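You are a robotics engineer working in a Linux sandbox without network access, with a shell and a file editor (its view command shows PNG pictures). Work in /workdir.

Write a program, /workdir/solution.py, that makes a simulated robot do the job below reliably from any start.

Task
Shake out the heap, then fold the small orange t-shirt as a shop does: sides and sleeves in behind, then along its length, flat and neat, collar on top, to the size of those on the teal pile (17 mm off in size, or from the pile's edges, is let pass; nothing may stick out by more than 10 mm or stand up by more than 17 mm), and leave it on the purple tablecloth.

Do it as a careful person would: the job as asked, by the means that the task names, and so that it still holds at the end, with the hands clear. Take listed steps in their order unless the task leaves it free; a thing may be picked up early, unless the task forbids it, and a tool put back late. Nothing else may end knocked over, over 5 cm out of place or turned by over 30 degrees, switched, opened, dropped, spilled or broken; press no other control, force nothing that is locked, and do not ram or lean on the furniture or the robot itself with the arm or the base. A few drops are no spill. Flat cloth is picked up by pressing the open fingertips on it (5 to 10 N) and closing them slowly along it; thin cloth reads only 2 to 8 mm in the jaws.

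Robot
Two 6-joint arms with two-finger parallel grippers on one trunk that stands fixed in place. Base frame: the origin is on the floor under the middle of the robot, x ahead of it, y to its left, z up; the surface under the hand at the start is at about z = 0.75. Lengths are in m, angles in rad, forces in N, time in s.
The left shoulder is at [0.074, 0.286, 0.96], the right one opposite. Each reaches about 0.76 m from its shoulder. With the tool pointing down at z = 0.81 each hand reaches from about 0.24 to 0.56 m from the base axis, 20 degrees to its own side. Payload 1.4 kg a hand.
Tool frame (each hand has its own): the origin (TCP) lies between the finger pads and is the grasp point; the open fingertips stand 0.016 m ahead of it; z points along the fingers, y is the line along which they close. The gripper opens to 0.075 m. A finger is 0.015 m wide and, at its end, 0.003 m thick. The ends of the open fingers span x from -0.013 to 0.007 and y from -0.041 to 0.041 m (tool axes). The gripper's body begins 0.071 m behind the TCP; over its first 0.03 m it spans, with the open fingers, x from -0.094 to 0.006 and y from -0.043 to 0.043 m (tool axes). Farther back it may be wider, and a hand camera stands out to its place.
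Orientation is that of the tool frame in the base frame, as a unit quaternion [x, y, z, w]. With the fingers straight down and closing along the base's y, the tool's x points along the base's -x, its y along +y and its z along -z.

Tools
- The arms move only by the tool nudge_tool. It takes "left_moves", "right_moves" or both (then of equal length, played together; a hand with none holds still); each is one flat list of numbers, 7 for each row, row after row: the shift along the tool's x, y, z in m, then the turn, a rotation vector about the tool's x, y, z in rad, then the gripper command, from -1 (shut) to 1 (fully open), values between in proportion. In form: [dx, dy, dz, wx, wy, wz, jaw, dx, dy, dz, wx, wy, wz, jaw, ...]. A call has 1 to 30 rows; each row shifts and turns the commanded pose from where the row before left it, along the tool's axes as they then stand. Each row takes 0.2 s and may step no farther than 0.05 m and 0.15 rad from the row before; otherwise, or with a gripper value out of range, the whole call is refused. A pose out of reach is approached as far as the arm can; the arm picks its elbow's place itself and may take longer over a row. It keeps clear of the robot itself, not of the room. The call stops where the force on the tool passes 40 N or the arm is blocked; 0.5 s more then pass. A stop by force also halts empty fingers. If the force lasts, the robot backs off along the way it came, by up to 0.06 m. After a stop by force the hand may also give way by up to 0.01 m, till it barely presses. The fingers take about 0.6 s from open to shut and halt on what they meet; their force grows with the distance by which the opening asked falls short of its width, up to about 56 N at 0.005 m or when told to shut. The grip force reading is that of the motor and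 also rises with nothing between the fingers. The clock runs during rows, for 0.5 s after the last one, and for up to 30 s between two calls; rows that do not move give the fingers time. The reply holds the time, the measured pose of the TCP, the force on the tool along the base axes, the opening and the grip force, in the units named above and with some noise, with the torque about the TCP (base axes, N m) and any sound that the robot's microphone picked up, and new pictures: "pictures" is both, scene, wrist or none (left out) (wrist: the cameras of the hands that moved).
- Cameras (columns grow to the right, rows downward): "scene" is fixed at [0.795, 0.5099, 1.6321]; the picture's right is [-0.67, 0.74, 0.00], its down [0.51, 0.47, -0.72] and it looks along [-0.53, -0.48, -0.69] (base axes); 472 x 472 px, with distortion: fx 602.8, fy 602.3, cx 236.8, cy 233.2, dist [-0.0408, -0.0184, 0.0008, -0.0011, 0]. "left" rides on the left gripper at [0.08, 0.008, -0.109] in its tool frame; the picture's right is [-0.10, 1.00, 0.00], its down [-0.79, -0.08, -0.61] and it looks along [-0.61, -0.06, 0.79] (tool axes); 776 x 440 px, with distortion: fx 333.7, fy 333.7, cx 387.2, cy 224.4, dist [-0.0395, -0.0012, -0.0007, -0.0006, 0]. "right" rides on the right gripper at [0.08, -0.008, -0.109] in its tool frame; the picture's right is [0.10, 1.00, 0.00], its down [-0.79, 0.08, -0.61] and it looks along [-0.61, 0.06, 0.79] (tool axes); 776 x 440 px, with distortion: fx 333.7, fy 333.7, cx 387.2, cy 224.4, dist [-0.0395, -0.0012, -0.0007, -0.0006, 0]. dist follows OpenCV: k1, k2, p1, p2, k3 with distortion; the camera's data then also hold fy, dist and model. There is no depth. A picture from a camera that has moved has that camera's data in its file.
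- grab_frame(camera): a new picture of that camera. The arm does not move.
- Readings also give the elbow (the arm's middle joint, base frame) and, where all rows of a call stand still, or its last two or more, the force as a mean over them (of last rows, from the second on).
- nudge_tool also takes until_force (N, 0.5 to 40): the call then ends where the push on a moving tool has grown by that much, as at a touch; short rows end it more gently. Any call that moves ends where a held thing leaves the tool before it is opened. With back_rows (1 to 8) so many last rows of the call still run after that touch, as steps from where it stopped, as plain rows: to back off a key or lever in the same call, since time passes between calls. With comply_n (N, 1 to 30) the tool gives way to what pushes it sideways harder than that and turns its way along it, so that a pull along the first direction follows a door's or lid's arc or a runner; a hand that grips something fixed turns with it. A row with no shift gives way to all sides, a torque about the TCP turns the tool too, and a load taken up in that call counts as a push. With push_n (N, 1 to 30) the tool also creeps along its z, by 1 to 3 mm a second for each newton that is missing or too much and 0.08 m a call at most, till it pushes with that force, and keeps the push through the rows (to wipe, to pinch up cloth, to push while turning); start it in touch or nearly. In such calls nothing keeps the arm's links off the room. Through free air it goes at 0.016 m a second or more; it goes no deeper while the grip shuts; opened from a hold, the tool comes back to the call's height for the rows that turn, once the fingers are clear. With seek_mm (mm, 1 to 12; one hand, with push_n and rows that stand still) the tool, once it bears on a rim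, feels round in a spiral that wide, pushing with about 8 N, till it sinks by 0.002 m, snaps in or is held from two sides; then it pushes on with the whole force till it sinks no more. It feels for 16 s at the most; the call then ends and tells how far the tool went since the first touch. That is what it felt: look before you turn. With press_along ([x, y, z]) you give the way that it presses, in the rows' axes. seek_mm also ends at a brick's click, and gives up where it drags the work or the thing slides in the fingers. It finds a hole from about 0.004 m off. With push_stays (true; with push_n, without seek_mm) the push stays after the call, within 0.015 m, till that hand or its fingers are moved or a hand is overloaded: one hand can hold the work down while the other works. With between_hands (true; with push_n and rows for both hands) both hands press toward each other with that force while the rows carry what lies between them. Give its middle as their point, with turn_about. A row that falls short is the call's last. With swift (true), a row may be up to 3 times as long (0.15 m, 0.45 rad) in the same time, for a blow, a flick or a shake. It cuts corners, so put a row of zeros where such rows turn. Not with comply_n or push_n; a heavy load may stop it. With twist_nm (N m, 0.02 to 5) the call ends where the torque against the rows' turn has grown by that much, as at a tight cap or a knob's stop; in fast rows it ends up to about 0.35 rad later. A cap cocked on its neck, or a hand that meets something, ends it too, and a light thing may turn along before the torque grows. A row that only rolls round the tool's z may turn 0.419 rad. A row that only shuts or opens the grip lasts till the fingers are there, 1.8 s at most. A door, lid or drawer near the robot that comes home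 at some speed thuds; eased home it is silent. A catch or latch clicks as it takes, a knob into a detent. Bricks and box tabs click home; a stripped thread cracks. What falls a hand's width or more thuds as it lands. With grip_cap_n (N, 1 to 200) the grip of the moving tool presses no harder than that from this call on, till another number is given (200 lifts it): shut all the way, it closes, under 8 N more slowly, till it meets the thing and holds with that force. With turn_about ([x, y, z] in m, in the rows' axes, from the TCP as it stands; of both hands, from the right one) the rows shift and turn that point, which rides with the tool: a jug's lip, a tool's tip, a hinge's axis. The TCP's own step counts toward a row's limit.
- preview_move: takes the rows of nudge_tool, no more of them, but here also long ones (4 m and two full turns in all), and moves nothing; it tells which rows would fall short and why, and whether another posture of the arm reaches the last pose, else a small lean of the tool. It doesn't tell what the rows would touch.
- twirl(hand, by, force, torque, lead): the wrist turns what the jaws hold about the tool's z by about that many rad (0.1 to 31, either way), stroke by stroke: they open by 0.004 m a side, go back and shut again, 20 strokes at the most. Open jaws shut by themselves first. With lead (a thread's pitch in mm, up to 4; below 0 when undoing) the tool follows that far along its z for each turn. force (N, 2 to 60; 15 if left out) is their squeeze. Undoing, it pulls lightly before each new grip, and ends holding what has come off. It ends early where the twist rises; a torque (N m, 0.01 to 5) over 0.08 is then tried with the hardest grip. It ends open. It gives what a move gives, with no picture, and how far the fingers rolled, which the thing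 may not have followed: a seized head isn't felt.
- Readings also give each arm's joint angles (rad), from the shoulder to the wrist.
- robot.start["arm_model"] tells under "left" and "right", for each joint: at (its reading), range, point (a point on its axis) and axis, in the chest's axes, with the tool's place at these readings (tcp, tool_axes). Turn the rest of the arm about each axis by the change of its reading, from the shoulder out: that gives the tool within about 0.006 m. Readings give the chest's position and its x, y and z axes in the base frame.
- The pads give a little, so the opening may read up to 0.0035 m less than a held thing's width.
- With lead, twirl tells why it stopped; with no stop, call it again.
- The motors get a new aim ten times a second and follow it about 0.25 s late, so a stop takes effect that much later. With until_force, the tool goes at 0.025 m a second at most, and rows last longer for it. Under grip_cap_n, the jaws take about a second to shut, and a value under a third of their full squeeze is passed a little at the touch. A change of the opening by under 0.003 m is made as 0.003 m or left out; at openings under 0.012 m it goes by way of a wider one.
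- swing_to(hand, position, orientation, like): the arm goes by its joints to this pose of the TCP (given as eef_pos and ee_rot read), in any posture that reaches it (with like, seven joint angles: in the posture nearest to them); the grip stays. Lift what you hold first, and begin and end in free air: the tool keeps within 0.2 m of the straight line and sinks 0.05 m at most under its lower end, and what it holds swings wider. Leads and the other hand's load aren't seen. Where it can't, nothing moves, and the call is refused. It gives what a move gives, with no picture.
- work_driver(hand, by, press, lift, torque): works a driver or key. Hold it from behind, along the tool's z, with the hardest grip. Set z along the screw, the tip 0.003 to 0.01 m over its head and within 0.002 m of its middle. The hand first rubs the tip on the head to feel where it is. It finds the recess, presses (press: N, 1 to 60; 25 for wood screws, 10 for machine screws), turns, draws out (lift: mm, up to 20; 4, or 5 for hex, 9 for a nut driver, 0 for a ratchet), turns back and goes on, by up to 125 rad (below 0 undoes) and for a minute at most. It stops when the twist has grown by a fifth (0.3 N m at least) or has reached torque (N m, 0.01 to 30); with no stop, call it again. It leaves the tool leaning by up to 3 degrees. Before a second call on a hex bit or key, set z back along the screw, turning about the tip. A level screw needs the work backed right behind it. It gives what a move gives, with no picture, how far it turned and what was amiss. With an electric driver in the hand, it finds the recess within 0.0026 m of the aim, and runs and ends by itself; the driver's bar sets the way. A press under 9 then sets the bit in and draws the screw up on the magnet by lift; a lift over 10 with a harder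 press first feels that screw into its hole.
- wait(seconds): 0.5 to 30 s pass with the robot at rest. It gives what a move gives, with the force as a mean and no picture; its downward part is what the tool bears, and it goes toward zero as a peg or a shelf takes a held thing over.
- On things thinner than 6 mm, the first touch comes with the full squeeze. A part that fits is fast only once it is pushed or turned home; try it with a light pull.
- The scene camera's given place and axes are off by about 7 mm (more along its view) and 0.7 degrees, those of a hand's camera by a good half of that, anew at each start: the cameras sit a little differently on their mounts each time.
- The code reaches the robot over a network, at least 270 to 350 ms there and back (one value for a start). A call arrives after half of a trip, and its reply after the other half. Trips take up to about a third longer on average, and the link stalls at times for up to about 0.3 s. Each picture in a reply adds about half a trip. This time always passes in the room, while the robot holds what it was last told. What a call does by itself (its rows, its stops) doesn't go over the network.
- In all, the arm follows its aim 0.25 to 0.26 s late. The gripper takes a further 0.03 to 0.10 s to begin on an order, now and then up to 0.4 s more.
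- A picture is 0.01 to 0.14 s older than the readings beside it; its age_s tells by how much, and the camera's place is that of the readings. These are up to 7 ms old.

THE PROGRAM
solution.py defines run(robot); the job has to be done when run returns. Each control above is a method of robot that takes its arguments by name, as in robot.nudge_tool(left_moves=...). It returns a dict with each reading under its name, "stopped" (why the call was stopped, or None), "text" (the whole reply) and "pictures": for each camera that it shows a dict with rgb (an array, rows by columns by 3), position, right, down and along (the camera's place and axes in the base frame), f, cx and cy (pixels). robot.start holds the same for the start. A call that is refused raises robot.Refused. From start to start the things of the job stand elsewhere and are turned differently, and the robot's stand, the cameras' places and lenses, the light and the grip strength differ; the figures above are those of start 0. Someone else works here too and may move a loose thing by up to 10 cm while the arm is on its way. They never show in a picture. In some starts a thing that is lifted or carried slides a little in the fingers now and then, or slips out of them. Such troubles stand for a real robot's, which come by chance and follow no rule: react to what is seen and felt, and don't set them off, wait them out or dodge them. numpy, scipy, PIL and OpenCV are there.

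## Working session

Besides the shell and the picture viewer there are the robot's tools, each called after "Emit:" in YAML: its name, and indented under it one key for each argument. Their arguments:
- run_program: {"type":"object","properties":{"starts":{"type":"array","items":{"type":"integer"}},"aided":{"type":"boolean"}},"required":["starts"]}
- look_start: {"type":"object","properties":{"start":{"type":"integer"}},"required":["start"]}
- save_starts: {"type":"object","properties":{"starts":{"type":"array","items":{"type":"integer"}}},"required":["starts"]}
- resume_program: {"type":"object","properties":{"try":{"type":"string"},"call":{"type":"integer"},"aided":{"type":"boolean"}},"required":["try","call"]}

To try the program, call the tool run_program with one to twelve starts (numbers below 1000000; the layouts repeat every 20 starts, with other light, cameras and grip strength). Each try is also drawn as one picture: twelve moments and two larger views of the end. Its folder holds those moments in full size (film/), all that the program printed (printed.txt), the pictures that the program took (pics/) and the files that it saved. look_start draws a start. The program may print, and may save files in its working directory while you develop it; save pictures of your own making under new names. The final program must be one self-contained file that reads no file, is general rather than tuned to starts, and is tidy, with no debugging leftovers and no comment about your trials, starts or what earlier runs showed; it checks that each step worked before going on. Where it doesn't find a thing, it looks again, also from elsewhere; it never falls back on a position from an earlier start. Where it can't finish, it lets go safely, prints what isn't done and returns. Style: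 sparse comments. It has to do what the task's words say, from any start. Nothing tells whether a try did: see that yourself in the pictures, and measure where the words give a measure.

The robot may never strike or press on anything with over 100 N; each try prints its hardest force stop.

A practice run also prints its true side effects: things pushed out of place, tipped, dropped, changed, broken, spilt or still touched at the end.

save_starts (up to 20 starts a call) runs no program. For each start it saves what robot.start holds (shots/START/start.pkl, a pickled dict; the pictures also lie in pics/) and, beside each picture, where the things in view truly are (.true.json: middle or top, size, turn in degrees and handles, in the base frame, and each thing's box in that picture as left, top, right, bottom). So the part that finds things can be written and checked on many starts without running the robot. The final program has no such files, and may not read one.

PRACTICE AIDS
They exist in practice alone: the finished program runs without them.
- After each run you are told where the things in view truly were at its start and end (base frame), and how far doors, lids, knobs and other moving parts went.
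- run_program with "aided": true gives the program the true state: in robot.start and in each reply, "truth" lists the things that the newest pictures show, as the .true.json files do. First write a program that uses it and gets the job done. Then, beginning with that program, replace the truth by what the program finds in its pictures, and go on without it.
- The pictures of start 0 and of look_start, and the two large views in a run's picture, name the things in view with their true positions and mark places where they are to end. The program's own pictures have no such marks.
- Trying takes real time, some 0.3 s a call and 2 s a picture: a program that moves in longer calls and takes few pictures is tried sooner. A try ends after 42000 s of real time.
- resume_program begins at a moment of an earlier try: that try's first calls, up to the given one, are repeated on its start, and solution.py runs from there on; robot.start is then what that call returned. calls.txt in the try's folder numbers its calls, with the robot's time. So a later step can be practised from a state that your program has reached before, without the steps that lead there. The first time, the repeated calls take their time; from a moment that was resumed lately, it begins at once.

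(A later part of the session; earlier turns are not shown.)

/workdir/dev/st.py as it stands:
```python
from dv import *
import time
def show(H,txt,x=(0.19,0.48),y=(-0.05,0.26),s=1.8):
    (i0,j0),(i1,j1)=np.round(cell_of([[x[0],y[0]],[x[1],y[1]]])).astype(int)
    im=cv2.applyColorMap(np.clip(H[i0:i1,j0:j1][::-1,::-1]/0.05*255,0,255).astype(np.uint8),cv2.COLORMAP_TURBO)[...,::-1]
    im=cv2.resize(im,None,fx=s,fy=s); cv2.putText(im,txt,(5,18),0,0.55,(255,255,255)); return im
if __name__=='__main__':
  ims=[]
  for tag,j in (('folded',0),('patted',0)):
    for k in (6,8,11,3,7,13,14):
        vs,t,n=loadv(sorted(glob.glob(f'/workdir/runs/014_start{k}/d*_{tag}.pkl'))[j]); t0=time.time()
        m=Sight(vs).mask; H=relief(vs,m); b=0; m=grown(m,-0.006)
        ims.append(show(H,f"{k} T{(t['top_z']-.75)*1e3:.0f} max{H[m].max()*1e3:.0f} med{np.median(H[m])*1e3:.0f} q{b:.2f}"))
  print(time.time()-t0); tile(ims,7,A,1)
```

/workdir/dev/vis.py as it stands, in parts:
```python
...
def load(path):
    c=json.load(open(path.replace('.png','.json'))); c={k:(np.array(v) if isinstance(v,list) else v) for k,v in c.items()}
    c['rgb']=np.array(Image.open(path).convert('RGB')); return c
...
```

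View /workdir/pics/ends_raw_029.png

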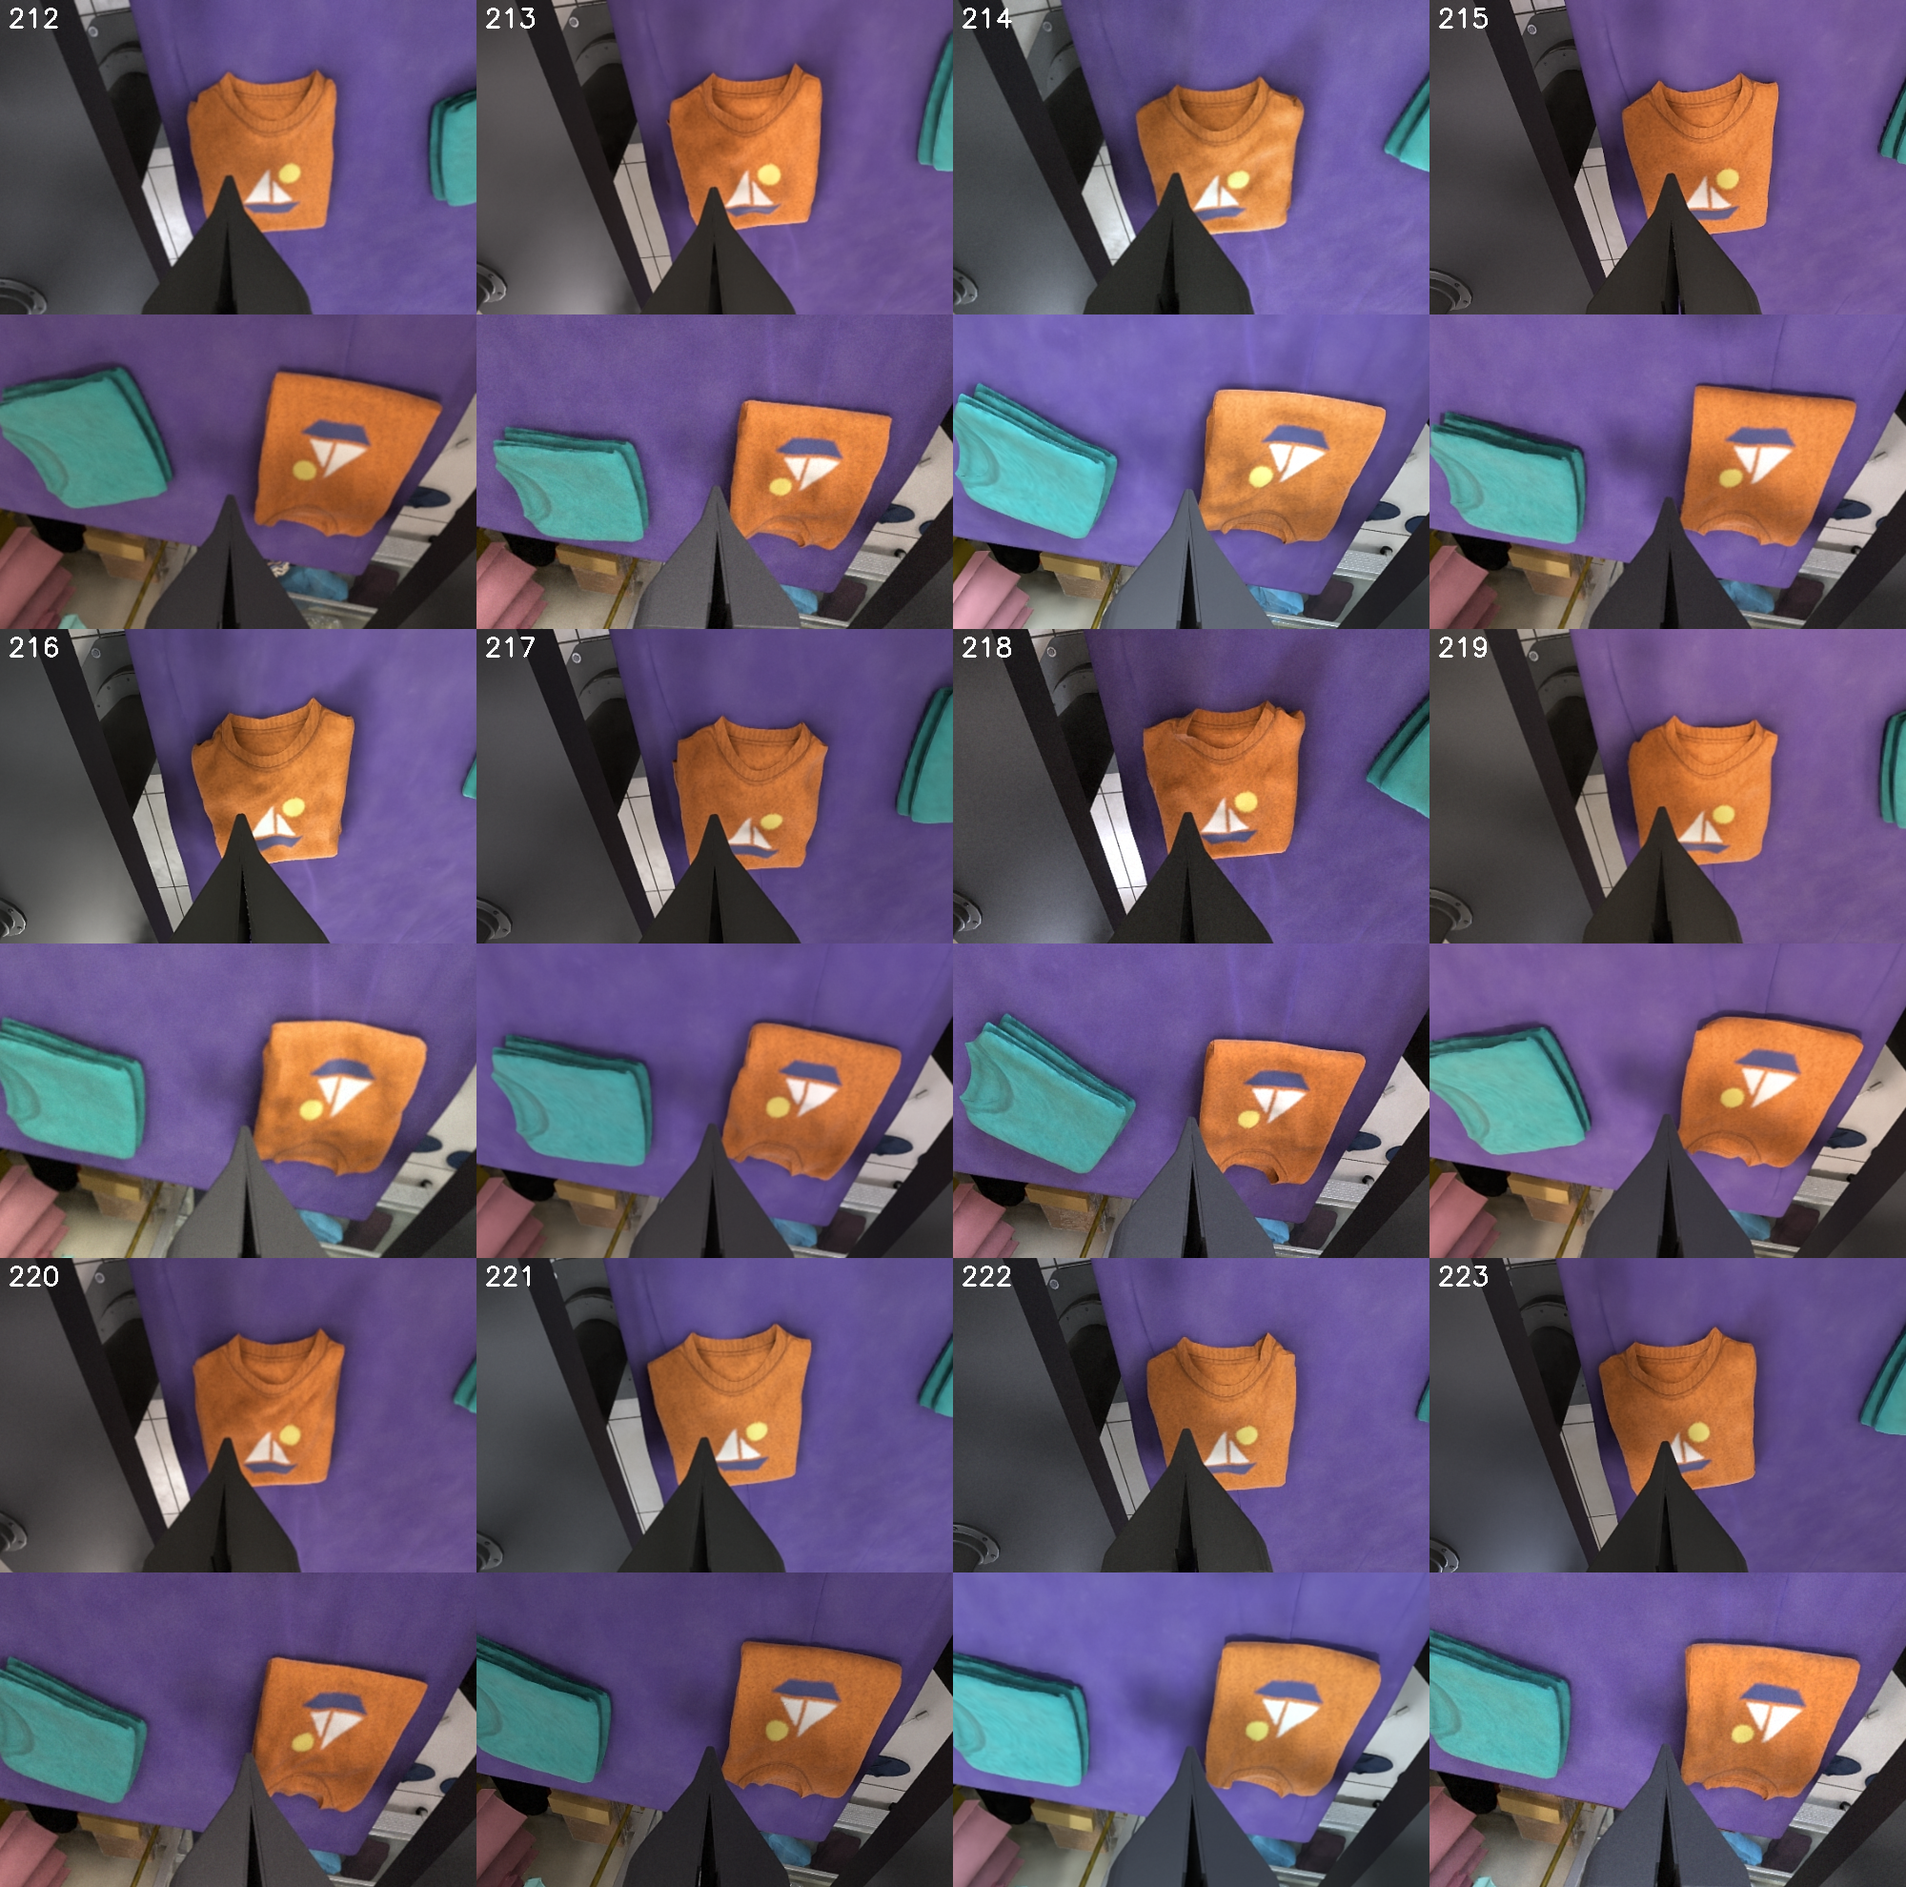

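Emit:
save_starts:
  starts: [212,213,214,215,216,217,218,219,220,221,222,223]

```text
shots/212: start.pkl, pics/000_scene.true.json, pics/000_right.true.json, pics/000_left.true.json
shots/213: start.pkl, pics/000_scene.true.json, pics/000_right.true.json, pics/000_left.true.json
shots/214: start.pkl, pics/000_scene.true.json, pics/000_right.true.json, pics/000_left.true.json
shots/215: start.pkl, pics/000_scene.true.json, pics/000_right.true.json, pics/000_left.true.json
shots/216: start.pkl, pics/000_scene.true.json, pics/000_right.true.json, pics/000_left.true.json
shots/217: start.pkl, pics/000_scene.true.json, pics/000_right.true.json, pics/000_left.true.json
shots/218: start.pkl, pics/000_scene.true.json, pics/000_right.true.json, pics/000_left.true.json
shots/219: start.pkl, pics/000_scene.true.json, pics/000_right.true.json, pics/000_left.true.json
shots/220: start.pkl, pics/000_scene.true.json, pics/000_right.true.json, pics/000_left.true.json
shots/221: start.pkl, pics/000_scene.true.json, pics/000_right.true.json, pics/000_left.true.json
shots/222: start.pkl, pics/000_scene.true.json, pics/000_right.true.json, pics/000_left.true.json
shots/223: start.pkl, pics/000_scene.true.json, pics/000_right.true.json, pics/000_left.true.json
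```

```bash
cd /workdir/dev; export OMP_NUM_THREADS=1 OPENBLAS_NUM_THREADS=1; python3 rb.py '029_start21[2-7]' > /tmp/a.txt 2>&1 & python3 rb.py '029_start21[89]' | grep -v cal; python3 rb.py '029_start22*' | grep -v cal; wait; grep -v cal /tmp/a.txt; R=0.001 python3 v7.py 6 h '029_start*/d99_final'
python3 - <<'PY'
import glob
for k in (221,223):
    d=f'/workdir/runs/029_start{k}'
    print(k,len(open(d+'/calls.txt').read().split('\n')), set(' '.join(l.split()[3:]) for l in open(d+'/calls.txt')))
PY
```

```text
218 0.87 191 x 223 mm, sticking out by 4 mm and standing up by 8 mm off 0.0 minx 0.23 fill 0.918
219 0.94 193 x 231 mm, sticking out by 4 mm and standing up by 11 mm off 0.0 minx 0.226 fill 0.892
220 0.89 186 x 227 mm, sticking out by 7 mm and standing up by 9 mm off 0.0 minx 0.232 fill 0.926
221 0.94 194 x 235 mm, sticking out by 5 mm and standing up by 6 mm off 0.0 minx 0.224 fill 0.903
222 0.95 187 x 235 mm, sticking out by 6 mm and standing up by 9 mm off 0.0 minx 0.224 fill 0.886
223 0.92 198 x 239 mm, sticking out by 7 mm and standing up by 6 mm off 0.0 minx 0.226 fill 0.897
212 0.93 187 x 239 mm, sticking out by 3 mm and standing up by 5 mm off 0.0 minx 0.228 fill 0.921
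213 0.92 186 x 234 mm, sticking out by 4 mm and standing up by 9 mm off 0.0 minx 0.24 fill 0.906
214 0.94 200 x 232 mm, sticking out by 7 mm and standing up by 7 mm off 0.0 minx 0.23 fill 0.9
215 0.94 188 x 239 mm, sticking out by 7 mm and standing up by 7 mm off 0.0 minx 0.224 fill 0.896
216 0.93 196 x 235 mm, sticking out by 6 mm and standing up by 7 mm off 0.0 minx 0.24 fill 0.888
217 0.95 189 x 231 mm, sticking out by 4 mm and standing up by 9 mm off 0.0 minx 0.232 fill 0.886
221 1210 {'grab_frame', 'nudge_tool'}
223 1402 {'grab_frame', 'nudge_tool'}
```

View /workdir/pics/a.png

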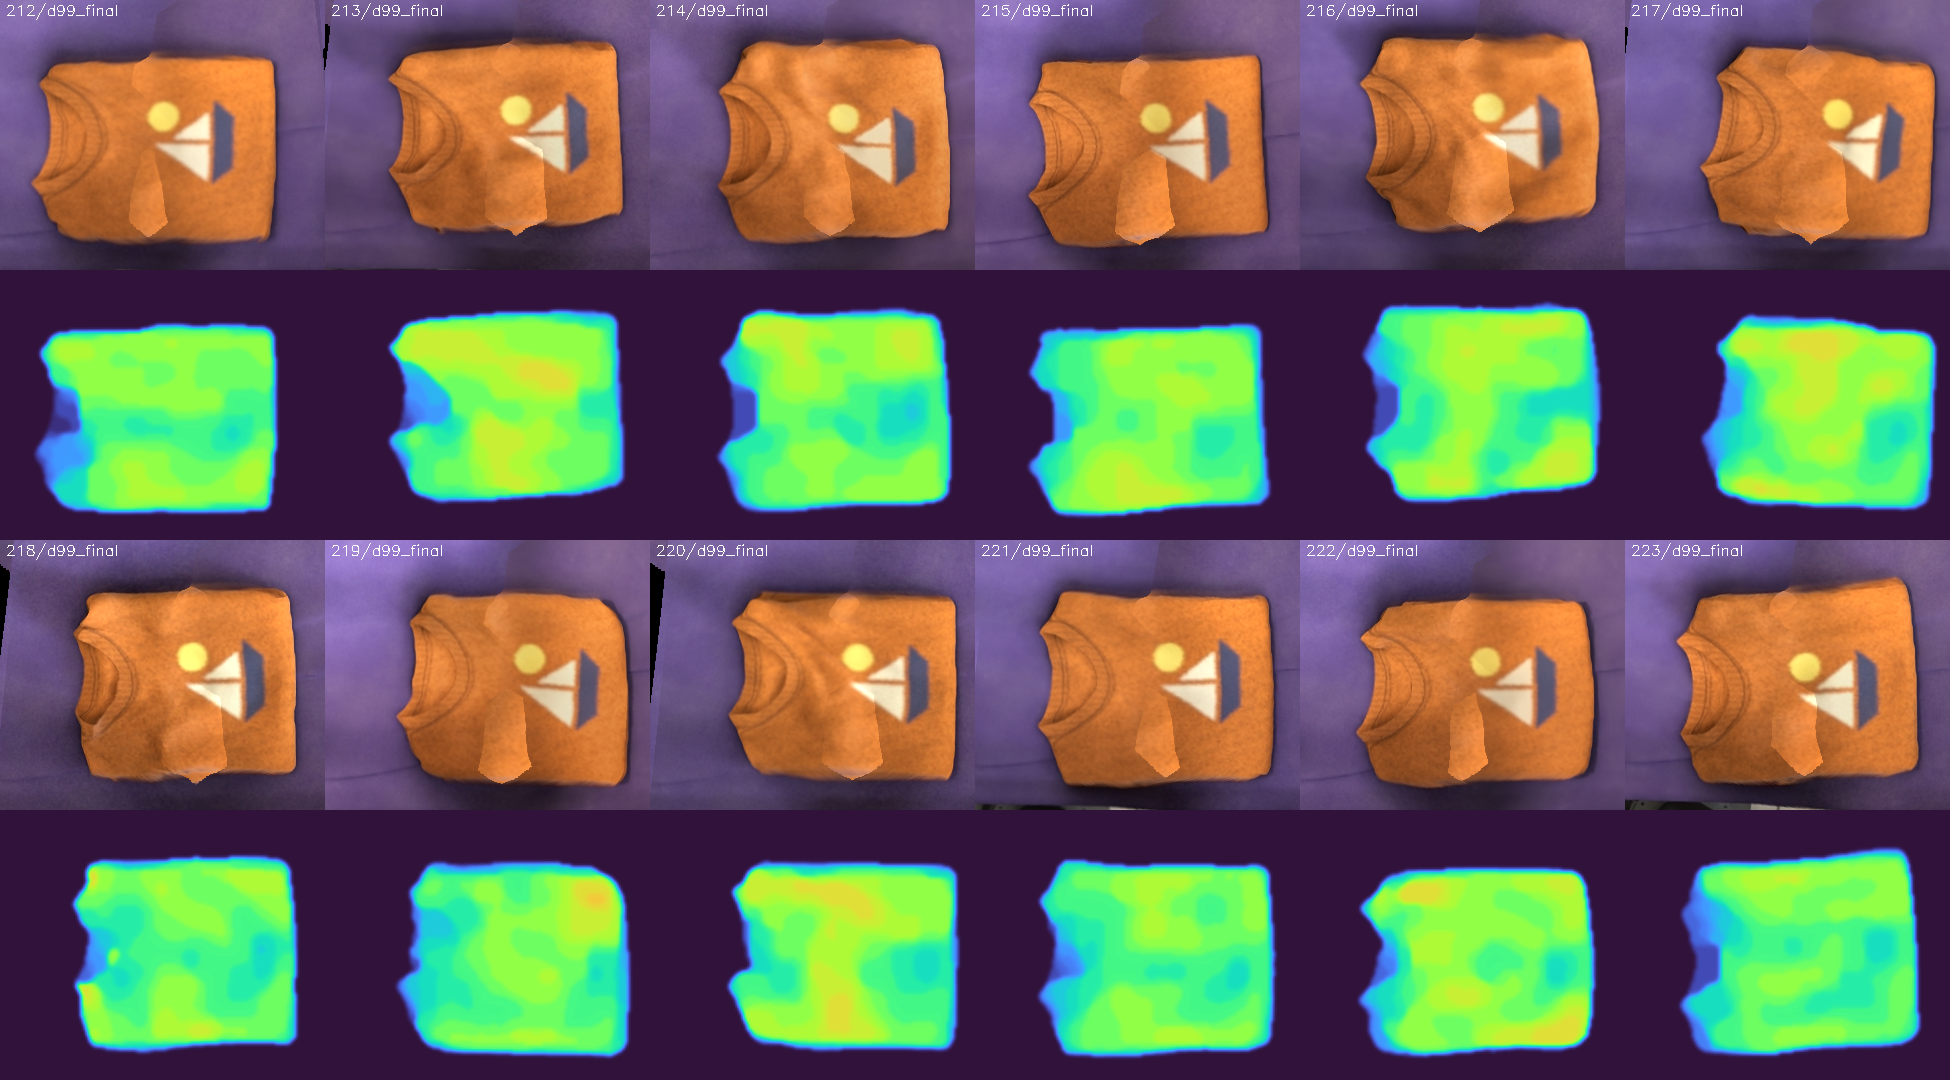

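View /workdir/runs/029_start223/film.png

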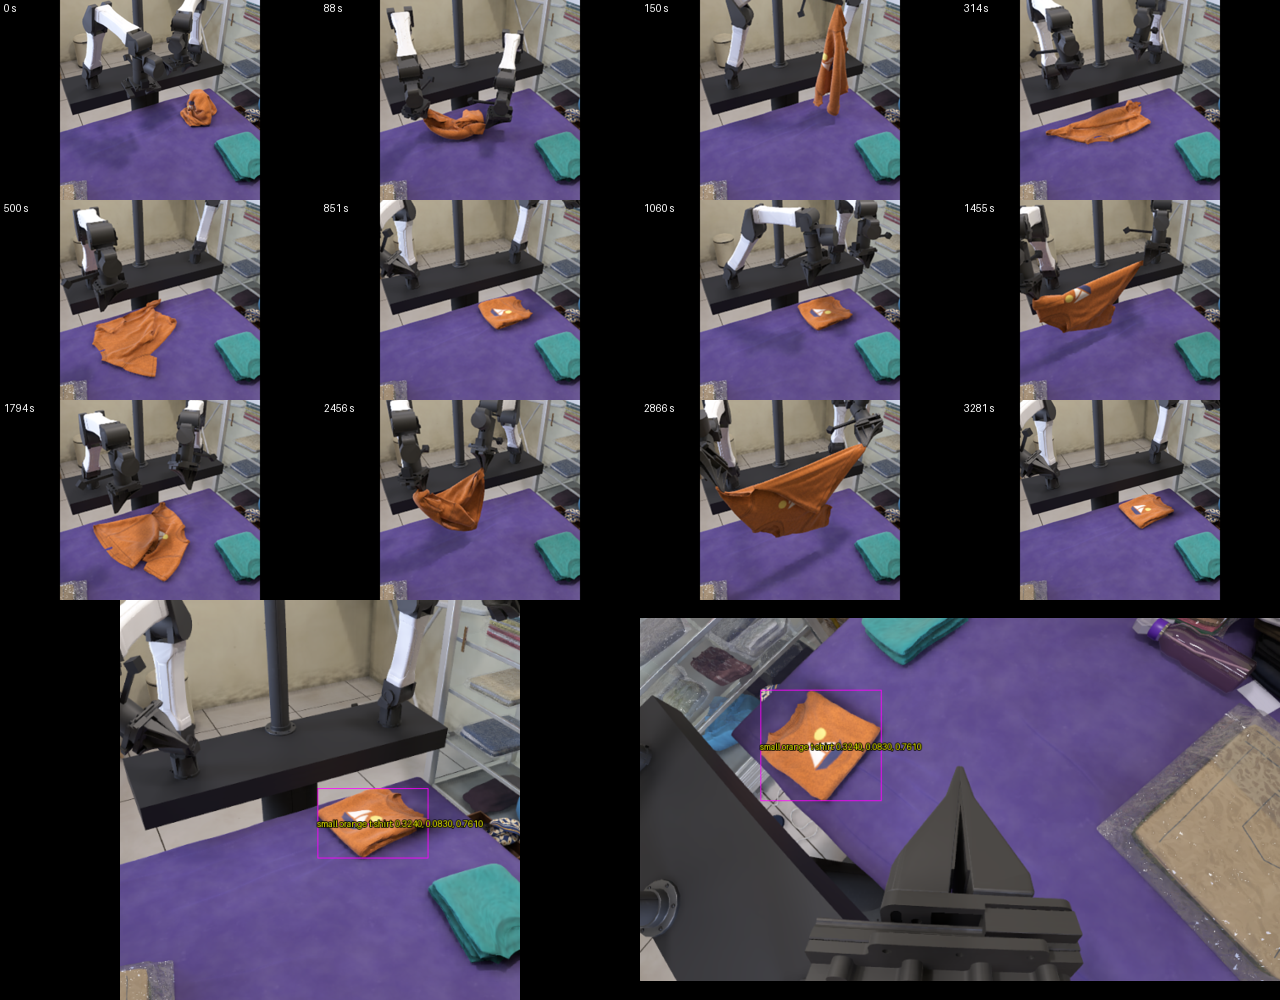

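```bash
cd /workdir/dev; python3 - <<'PY'
import glob,os
for k,lo,hi in ((223,2050,3000),(221,900,1900)):
    d=f'/workdir/runs/029_start{k}'; L=[l.split() for l in open(d+'/calls.txt')]; out='';prev=0;last=''
    P=sorted((f for f in glob.glob(d+'/pics/*.png') if '/000_' not in f),key=lambda p:int(p.split('/')[-1].split('_')[0])); import json; i=0
    for n,t,_,name in L:
        t=float(t)
        if name=='grab_frame':
            z=json.load(open(P[i][:-3]+'json'))['position'][2]; f=os.path.basename(P[i]); i+=1
            s=('\n%s %.0f %s LOOK '%(n,t,f) if z>1.35 else 'o ' if z>1.2 else 'c ' if z>1.05 else 'h ')
        else: s='%.1f '%(t-prev)
        if lo<t<hi: out+=s
        prev=t
    print(k,out)
PY
```

```text
223 2.1 2.2 4.3 1.4 1.8 3.5 
884 2065 950_left.png LOOK o 7.7 2.3 c c 1.7 c c 7.4 h h 2.0 1.6 3.1 1.2 4.7 1.1 1.2 2.4 1.9 c c 1.8 c c 7.2 2.2 
912 2120 979_left.png LOOK o 8.0 h h 1.9 1.6 2.9 1.2 5.1 1.1 1.2 2.3 2.8 c c 1.7 c c 7.2 2.3 
933 2163 1000_left.png LOOK o 7.9 6.9 2.3 6.9 2.1 c c 1.8 c c 7.3 2.2 
947 2203 1014_left.png LOOK o 2.6 
950 2207 1017_left.png LOOK o 7.8 2.0 c c 1.8 c c 7.9 1.9 2.3 h 2.1 1.7 2.6 1.2 3.3 2.3 4.1 2.2 
971 2253 1039_left.png LOOK 6.2 h 1.9 1.7 2.2 1.2 2.1 1.0 1.1 1.0 1.1 1.0 1.0 3.5 2.1 4.1 1.2 1.9 6.2 
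991 2294 1059_left.png LOOK o 7.8 2.3 c c 1.8 c c 7.9 1.2 3.3 h 2.1 1.6 2.5 1.2 4.0 2.3 4.1 2.4 
1012 2342 1081_left.png LOOK 6.5 h 1.9 1.6 7.5 1.7 2.1 1.1 1.1 3.3 2.1 4.1 1.2 1.9 5.9 
1028 2385 1097_left.png LOOK o 7.9 2.4 c c 1.8 c c 8.1 1.5 4.3 h 2.1 1.7 7.4 1.3 4.8 2.2 4.0 2.3 
1049 2440 1118_left.png LOOK 6.3 h 1.9 1.6 2.9 1.4 2.1 1.0 1.0 1.1 1.0 3.4 2.1 4.2 1.3 1.8 5.5 
1067 2479 1137_left.png LOOK o 7.6 2.3 c c 1.7 c c 7.7 1.3 3.9 h 2.1 1.6 7.1 1.4 4.1 2.4 4.1 2.3 
1088 2532 1158_left.png LOOK 7.1 h 1.9 1.6 2.1 1.2 2.2 1.3 1.1 1.0 1.1 3.3 2.0 4.1 1.2 1.9 6.1 
1106 2572 1176_left.png LOOK o 7.8 2.7 c c 1.9 c c 7.9 1.1 3.3 h 2.1 1.6 2.4 1.3 3.9 2.1 4.1 2.3 
1127 2619 1198_left.png LOOK 4.0 h 1.9 1.7 2.8 1.5 2.0 1.1 1.0 1.1 1.0 3.3 2.1 4.1 1.3 1.8 4.5 
1145 2655 1216_left.png LOOK o 8.0 2.3 c c 1.8 c c 7.9 1.6 3.3 h 2.1 1.6 2.7 1.2 3.7 2.4 4.0 2.3 
1166 2704 1237_left.png LOOK 6.3 h 1.9 1.6 7.2 1.3 2.1 1.0 1.0 1.1 3.6 2.0 4.1 5.9 1.8 6.3 
1183 2752 1255_left.png LOOK o 5.6 h h 2.1 1.6 7.1 1.4 5.9 2.0 5.0 1.3 1.0 1.8 5.2 
1199 2793 1271_left.png LOOK o 7.7 2.1 c c 1.7 c c 7.9 2.0 3.9 h 2.2 1.6 2.8 1.5 3.8 2.6 4.0 2.3 
1220 2842 1292_left.png LOOK 3.8 h 1.9 1.7 2.8 1.4 2.1 1.2 1.0 1.0 1.1 3.4 2.1 4.2 1.3 1.8 4.3 
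1238 2878 1311_left.png LOOK o 7.4 h h 1.9 2.1 2.5 1.4 4.6 2.0 5.0 1.2 1.9 6.8 
1253 2917 1326_left.png LOOK o 7.7 2.5 c c 1.8 c c 8.1 2.3 h 2.1 1.6 2.9 1.2 4.4 2.3 4.1 2.4 
1273 2964 1346_left.png LOOK 3.7 h 1.9 1.6 2.7 1.4 2.1 1.0 1.2 1.1 3.4 2.3 4.1 1.7 1.8 4.4 
1290 2999 1363_left.png LOOK o 
221 1.9 4.4 
383 906 433_left.png LOOK o 8.0 2.3 c c 1.9 c c 7.9 1.6 5.0 h 2.3 1.7 2.9 1.4 5.3 2.3 4.2 2.3 
404 959 455_left.png LOOK 3.9 h 2.0 1.7 7.6 1.5 2.1 1.1 1.2 1.2 3.3 2.1 4.3 1.2 2.0 4.3 
421 999 473_left.png LOOK o 5.9 h h 2.1 1.7 3.3 1.4 2.8 1.2 1.1 3.4 2.1 4.5 1.3 1.9 4.7 
439 1039 492_left.png LOOK o 6.5 h h 2.0 1.7 2.7 2.7 1.4 4.9 2.2 4.3 1.3 1.9 6.6 
455 1079 508_left.png LOOK o 7.0 h h 2.0 1.7 2.7 1.5 4.2 2.1 4.3 1.4 1.9 6.4 
470 1117 524_left.png LOOK o 7.9 h h 2.0 1.6 2.1 1.5 4.3 2.1 2.3 4.1 1.3 2.0 6.7 
486 1157 541_left.png LOOK o 7.7 h h 2.1 1.7 2.7 1.5 4.1 2.1 2.4 4.4 1.4 1.9 6.7 
502 1198 557_left.png LOOK o 7.8 2.1 c c 1.8 c c 11.4 h h 2.0 1.8 2.8 1.4 4.5 1.4 2.3 5.8 c c 1.9 c c 7.2 2.3 
529 1261 585_left.png LOOK o 8.0 h h 2.0 1.8 2.4 1.2 5.4 1.1 1.3 2.3 2.9 c c 1.8 c c 7.4 2.3 
550 1305 607_left.png LOOK o 7.7 7.0 2.3 6.9 2.2 c c 1.8 c c 7.3 2.3 
564 1346 622_left.png LOOK o 8.1 6.9 6.9 3.2 7.0 2.3 c c 1.8 c c 7.5 2.4 
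579 1396 637_left.png LOOK o 2.8 
582 1400 640_left.png LOOK o 7.9 2.1 c c 1.8 c c 8.1 1.9 4.4 h 2.1 1.8 2.5 1.5 4.5 2.4 4.1 2.4 
603 1451 662_left.png LOOK 4.5 h 2.0 1.8 4.5 1.5 2.1 1.0 1.2 3.1 2.1 4.2 1.3 1.9 4.0 
619 1487 678_left.png LOOK o 8.0 2.5 c c 2.1 c c 8.2 1.2 3.4 h 2.2 1.8 2.5 1.5 4.0 2.4 4.2 2.4 
640 1537 700_left.png LOOK 4.1 h 2.0 1.7 2.9 1.6 2.2 1.1 1.0 1.3 1.3 3.4 2.1 4.2 1.2 2.1 4.4 
658 1574 718_left.png LOOK o 8.4 2.5 c c 1.9 c c 8.5 1.6 4.4 h 2.2 1.7 2.7 1.5 4.4 2.4 4.1 2.4 
679 1627 740_left.png LOOK 3.8 h 2.0 1.7 1.7 6.9 1.5 2.1 1.2 1.1 1.1 1.1 3.4 2.2 4.1 1.3 1.9 4.4 
698 1669 760_left.png LOOK o 7.7 h h 2.2 1.8 2.7 1.6 4.5 2.1 5.1 1.3 2.0 6.9 
713 1709 775_left.png LOOK o 8.2 2.6 c c 2.1 c c 8.6 2.2 h 2.2 1.7 2.6 1.5 4.4 2.3 4.2 2.4 
733 1758 796_left.png LOOK 5.8 h 2.1 1.7 2.9 1.3 2.2 1.2 1.2 1.1 3.4 2.1 4.7 1.3 1.9 5.0 
750 1797 813_left.png LOOK o 8.2 2.7 c c 2.1 c c 8.1 1.3 5.0 h 2.2 1.8 2.8 1.5 5.3 2.4 4.1 2.4 
771 1850 835_left.png LOOK 7.6 2.5 h 1.9 1.8 2.3 1.3 2.6 1.1 1.1 1.1 1.3 1.1 3.4 2.1 4.2 1.2 1.9 6.7 
791 1896 855_left.png LOOK o 
```

```bash
cd /workdir/dev; python3 - <<'PY'
import glob,os,json
for k,lo,hi in ((223,2990,3300),(221,0,910),(221,1890,2400)):
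    d=f'/workdir/runs/029_start{k}'; L=[l.split() for l in open(d+'/calls.txt')]; out='';prev=0
    P=sorted((f for f in glob.glob(d+'/pics/*.png') if '/000_' not in f),key=lambda p:int(p.split('/')[-1].split('_')[0])); i=0
    for n,t,_,name in L:
        t=float(t)
        if name=='grab_frame':
            z=json.load(open(P[i][:-3]+'json'))['position'][2]; f=os.path.basename(P[i]); i+=1
            s=('\n%s %.0f %s LOOK '%(n,t,f) if z>1.35 else 'o ' if z>1.2 else 'c ' if z>1.05 else 'h ')
        else: s='%.1f '%(t-prev)
        if lo<t<hi: out+=s
        prev=t
    print(k,out)
PY
```

```text
223 4.1 1.7 1.8 4.4 
1290 2999 1363_left.png LOOK o 7.2 h h 1.9 1.7 2.8 1.5 4.3 2.0 4.9 1.3 1.9 7.1 
1305 3037 1379_left.png LOOK o 8.1 h h 1.9 1.7 2.8 1.5 4.2 2.1 2.2 4.3 1.3 1.8 6.6 
1321 3078 1395_left.png LOOK o 7.8 2.1 c c 1.7 c c 11.6 h h 2.0 1.6 2.1 1.2 4.6 1.2 2.1 5.7 c c 1.9 c c 7.2 2.4 
1348 3138 1422_left.png LOOK o 8.0 h h 1.9 1.7 2.8 1.3 4.9 1.0 1.2 2.3 2.8 c c 1.9 c c 7.2 2.3 
1369 3181 1444_left.png LOOK o 7.9 6.9 2.2 7.0 2.0 c c 1.8 c c 7.4 2.2 
1383 3222 1458_left.png LOOK o 8.4 7.0 6.9 6.9 2.8 7.0 2.0 c c 1.8 c c 7.4 2.2 
1399 3277 1474_left.png LOOK o 2.7 
221 5.3 
2 6 003_left.png LOOK o 7.2 o o 2.8 h c 3.5 c c 2.5 c c 2.4 c c 2.1 c c 10.2 
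23 43 028_left.png LOOK o 7.5 7.2 h 2.2 1.6 2.5 1.3 3.4 2.5 4.1 2.3 
36 79 046_left.png LOOK 5.8 h 2.0 1.8 2.8 1.3 2.2 1.1 1.1 3.4 2.2 4.4 1.4 1.9 5.3 
52 117 068_left.png LOOK o 7.9 2.3 c c 2.1 c c 7.9 1.5 7.0 h 2.2 1.8 2.5 1.5 6.3 2.5 4.2 2.4 
73 173 094_left.png LOOK 6.6 h 2.1 1.7 7.1 2.0 2.1 1.1 1.3 1.1 3.3 2.1 4.3 1.3 2.0 6.1 
90 218 115_left.png LOOK o 7.9 2.4 c c 1.9 c c 8.1 1.7 7.2 h 2.3 1.7 2.5 1.6 6.2 2.4 4.1 2.3 
111 274 140_left.png LOOK 7.0 h 2.1 1.6 2.6 1.4 2.1 1.1 1.2 1.1 3.5 2.1 4.1 1.3 1.9 6.2 
128 314 159_left.png LOOK o 7.9 2.3 c c 1.8 c c 8.0 1.7 7.1 h 2.3 1.7 7.4 1.5 6.3 2.3 4.1 2.4 
149 374 183_left.png LOOK 3.9 h 2.0 1.7 2.9 1.5 2.3 1.1 1.2 1.1 1.1 3.3 2.1 4.1 1.3 1.9 4.3 
167 411 203_left.png LOOK o 5.5 h h 2.0 1.7 2.5 2.3 1.5 1.9 4.2 
179 434 216_left.png LOOK o 5.4 h h 2.0 1.7 3.1 1.5 2.3 1.2 1.0 1.2 3.1 2.0 4.2 1.3 1.9 3.9 
198 473 236_left.png LOOK o 7.4 h h 2.0 1.7 2.9 1.6 4.6 2.3 4.9 1.4 1.9 6.8 
213 512 253_left.png LOOK o 7.6 h h 2.1 1.7 2.9 1.6 4.2 2.1 2.3 4.2 1.3 1.9 6.6 
229 553 270_left.png LOOK o 4.8 h h 2.0 1.6 2.5 2.0 5.9 1.9 3.4 
241 580 283_left.png LOOK o 7.7 h h 2.0 2.2 2.9 1.5 4.3 2.1 2.3 4.3 1.3 2.0 6.4 
257 621 300_left.png LOOK o 7.8 2.3 c c 1.8 c c 8.4 h h 2.0 1.7 3.3 1.3 5.3 1.2 1.2 2.1 2.2 c c 1.9 c c 7.4 2.3 
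285 679 330_left.png LOOK o 7.9 h h 2.1 1.8 7.7 1.9 5.2 1.1 1.3 2.2 1.3 1.1 1.2 7.1 1.4 
303 725 349_left.png LOOK o 7.9 2.3 c c 1.9 c c 7.9 1.9 2.4 h 2.2 1.8 2.7 1.4 3.3 2.4 4.1 2.4 
324 773 371_left.png LOOK 4.0 h 2.0 1.7 2.5 1.3 2.3 1.0 1.1 1.1 1.1 1.3 1.1 3.3 2.1 4.7 1.3 2.0 3.9 
344 812 392_left.png LOOK o 8.1 2.6 c c 1.9 c c 7.7 1.5 3.0 h 2.3 1.7 2.3 1.6 3.5 2.2 4.2 2.4 
365 861 414_left.png LOOK 3.9 h 2.0 1.7 11.9 1.5 2.1 1.1 1.1 1.2 1.2 3.3 2.2 4.2 1.4 1.9 4.4 
383 906 433_left.png LOOK o 
221 6.7 
791 1896 855_left.png LOOK o 8.0 2.6 c c 1.9 c c 8.1 1.1 4.7 h 2.2 1.7 2.5 1.5 4.2 2.4 4.1 2.5 
812 1947 877_left.png LOOK 6.6 h 2.0 1.7 4.1 1.3 2.1 1.1 1.1 1.1 3.6 2.2 4.1 1.4 1.9 6.3 
829 1989 894_left.png LOOK o 5.5 h h 2.0 1.7 2.7 1.5 2.5 1.2 1.4 1.1 1.1 3.4 2.2 4.3 1.3 2.0 4.1 
849 2029 914_left.png LOOK o 6.8 h h 2.0 1.8 3.2 1.8 4.8 2.2 5.0 2.4 2.0 6.9 
864 2070 930_left.png LOOK o 7.8 2.5 c c 1.8 c c 8.1 1.3 3.0 h 2.1 1.8 2.8 1.5 3.8 2.5 4.1 2.4 
885 2119 951_left.png LOOK 3.9 h 2.0 1.7 1.6 2.1 1.5 2.3 1.1 1.1 1.2 1.2 3.3 2.1 4.2 1.2 2.0 4.5 
904 2157 971_left.png LOOK o 7.5 h h 1.9 1.7 2.6 1.5 4.8 2.2 4.9 6.0 2.0 7.0 
919 2202 986_left.png LOOK o 7.9 2.6 c c 1.9 c c 8.0 1.1 3.4 h 2.2 1.8 2.3 1.5 4.2 2.3 4.1 2.4 
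940 2251 1007_left.png LOOK 3.9 h 2.0 1.7 1.9 1.5 2.4 1.1 1.1 1.1 3.3 2.1 4.3 1.3 2.1 4.0 
957 2285 1025_left.png LOOK o 7.3 h h 2.0 1.7 2.9 1.5 4.8 2.1 5.0 1.4 1.8 6.9 
972 2325 1040_left.png LOOK o 8.0 2.6 c c 2.0 c c 8.1 3.2 h 2.3 1.7 7.9 1.5 3.8 2.2 4.1 2.3 
992 2379 1060_left.png LOOK 6.6 h 2.0 1.8 2.7 1.5 2.1 1.1 1.1 1.2 
```

```bash
cd /workdir; cmp solution.py runs/029_start223/solution.py && echo same; grep -n "#" solution.py; grep -n "open(\|truth\|DEV\|OPT\|pickle\|sleep" solution.py; grep -n "^import\|^from\|print(" solution.py
```

```text
same
668:# Half of a child's t-shirt, from the hem to the collar, measured from the middle of the neck.
1023:LAST_OPENING = 4800  # seconds
1218:# By this much the outline of the thick, soft packet looks larger than that of a shirt on the pile.
1404:CHOOSY_FOR, LAST_START = 1600, 3600  # seconds
6:import itertools
7:import re
9:import cv2
10:import numpy as np
11:from scipy import ndimage
12:from scipy.optimize import least_squares, minimize
13:from scipy.spatial.transform import Rotation
562:def footprint(seen, bare):
615:    mask = footprint(*survey(views, 0.02, is_teal))
617:    upper, lower = (footprint(*survey(views, height, is_teal)) for height in (top - 0.007, 0.01))
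648:        self.mask = footprint(seen, bare)
1212:                print(f"Looking again: {setback}.")
1415:            print(f"Folded to {packet}; those on the pile are {1000 * pile[0]:.0f} x {1000 * pile[1]:.0f} mm.")
1420:        print("Not right yet: " + "; ".join(wrong) + ".")
1435:    print("The shirt is not done: " + "; ".join(wrong) if wrong else "The shirt is folded.")
```

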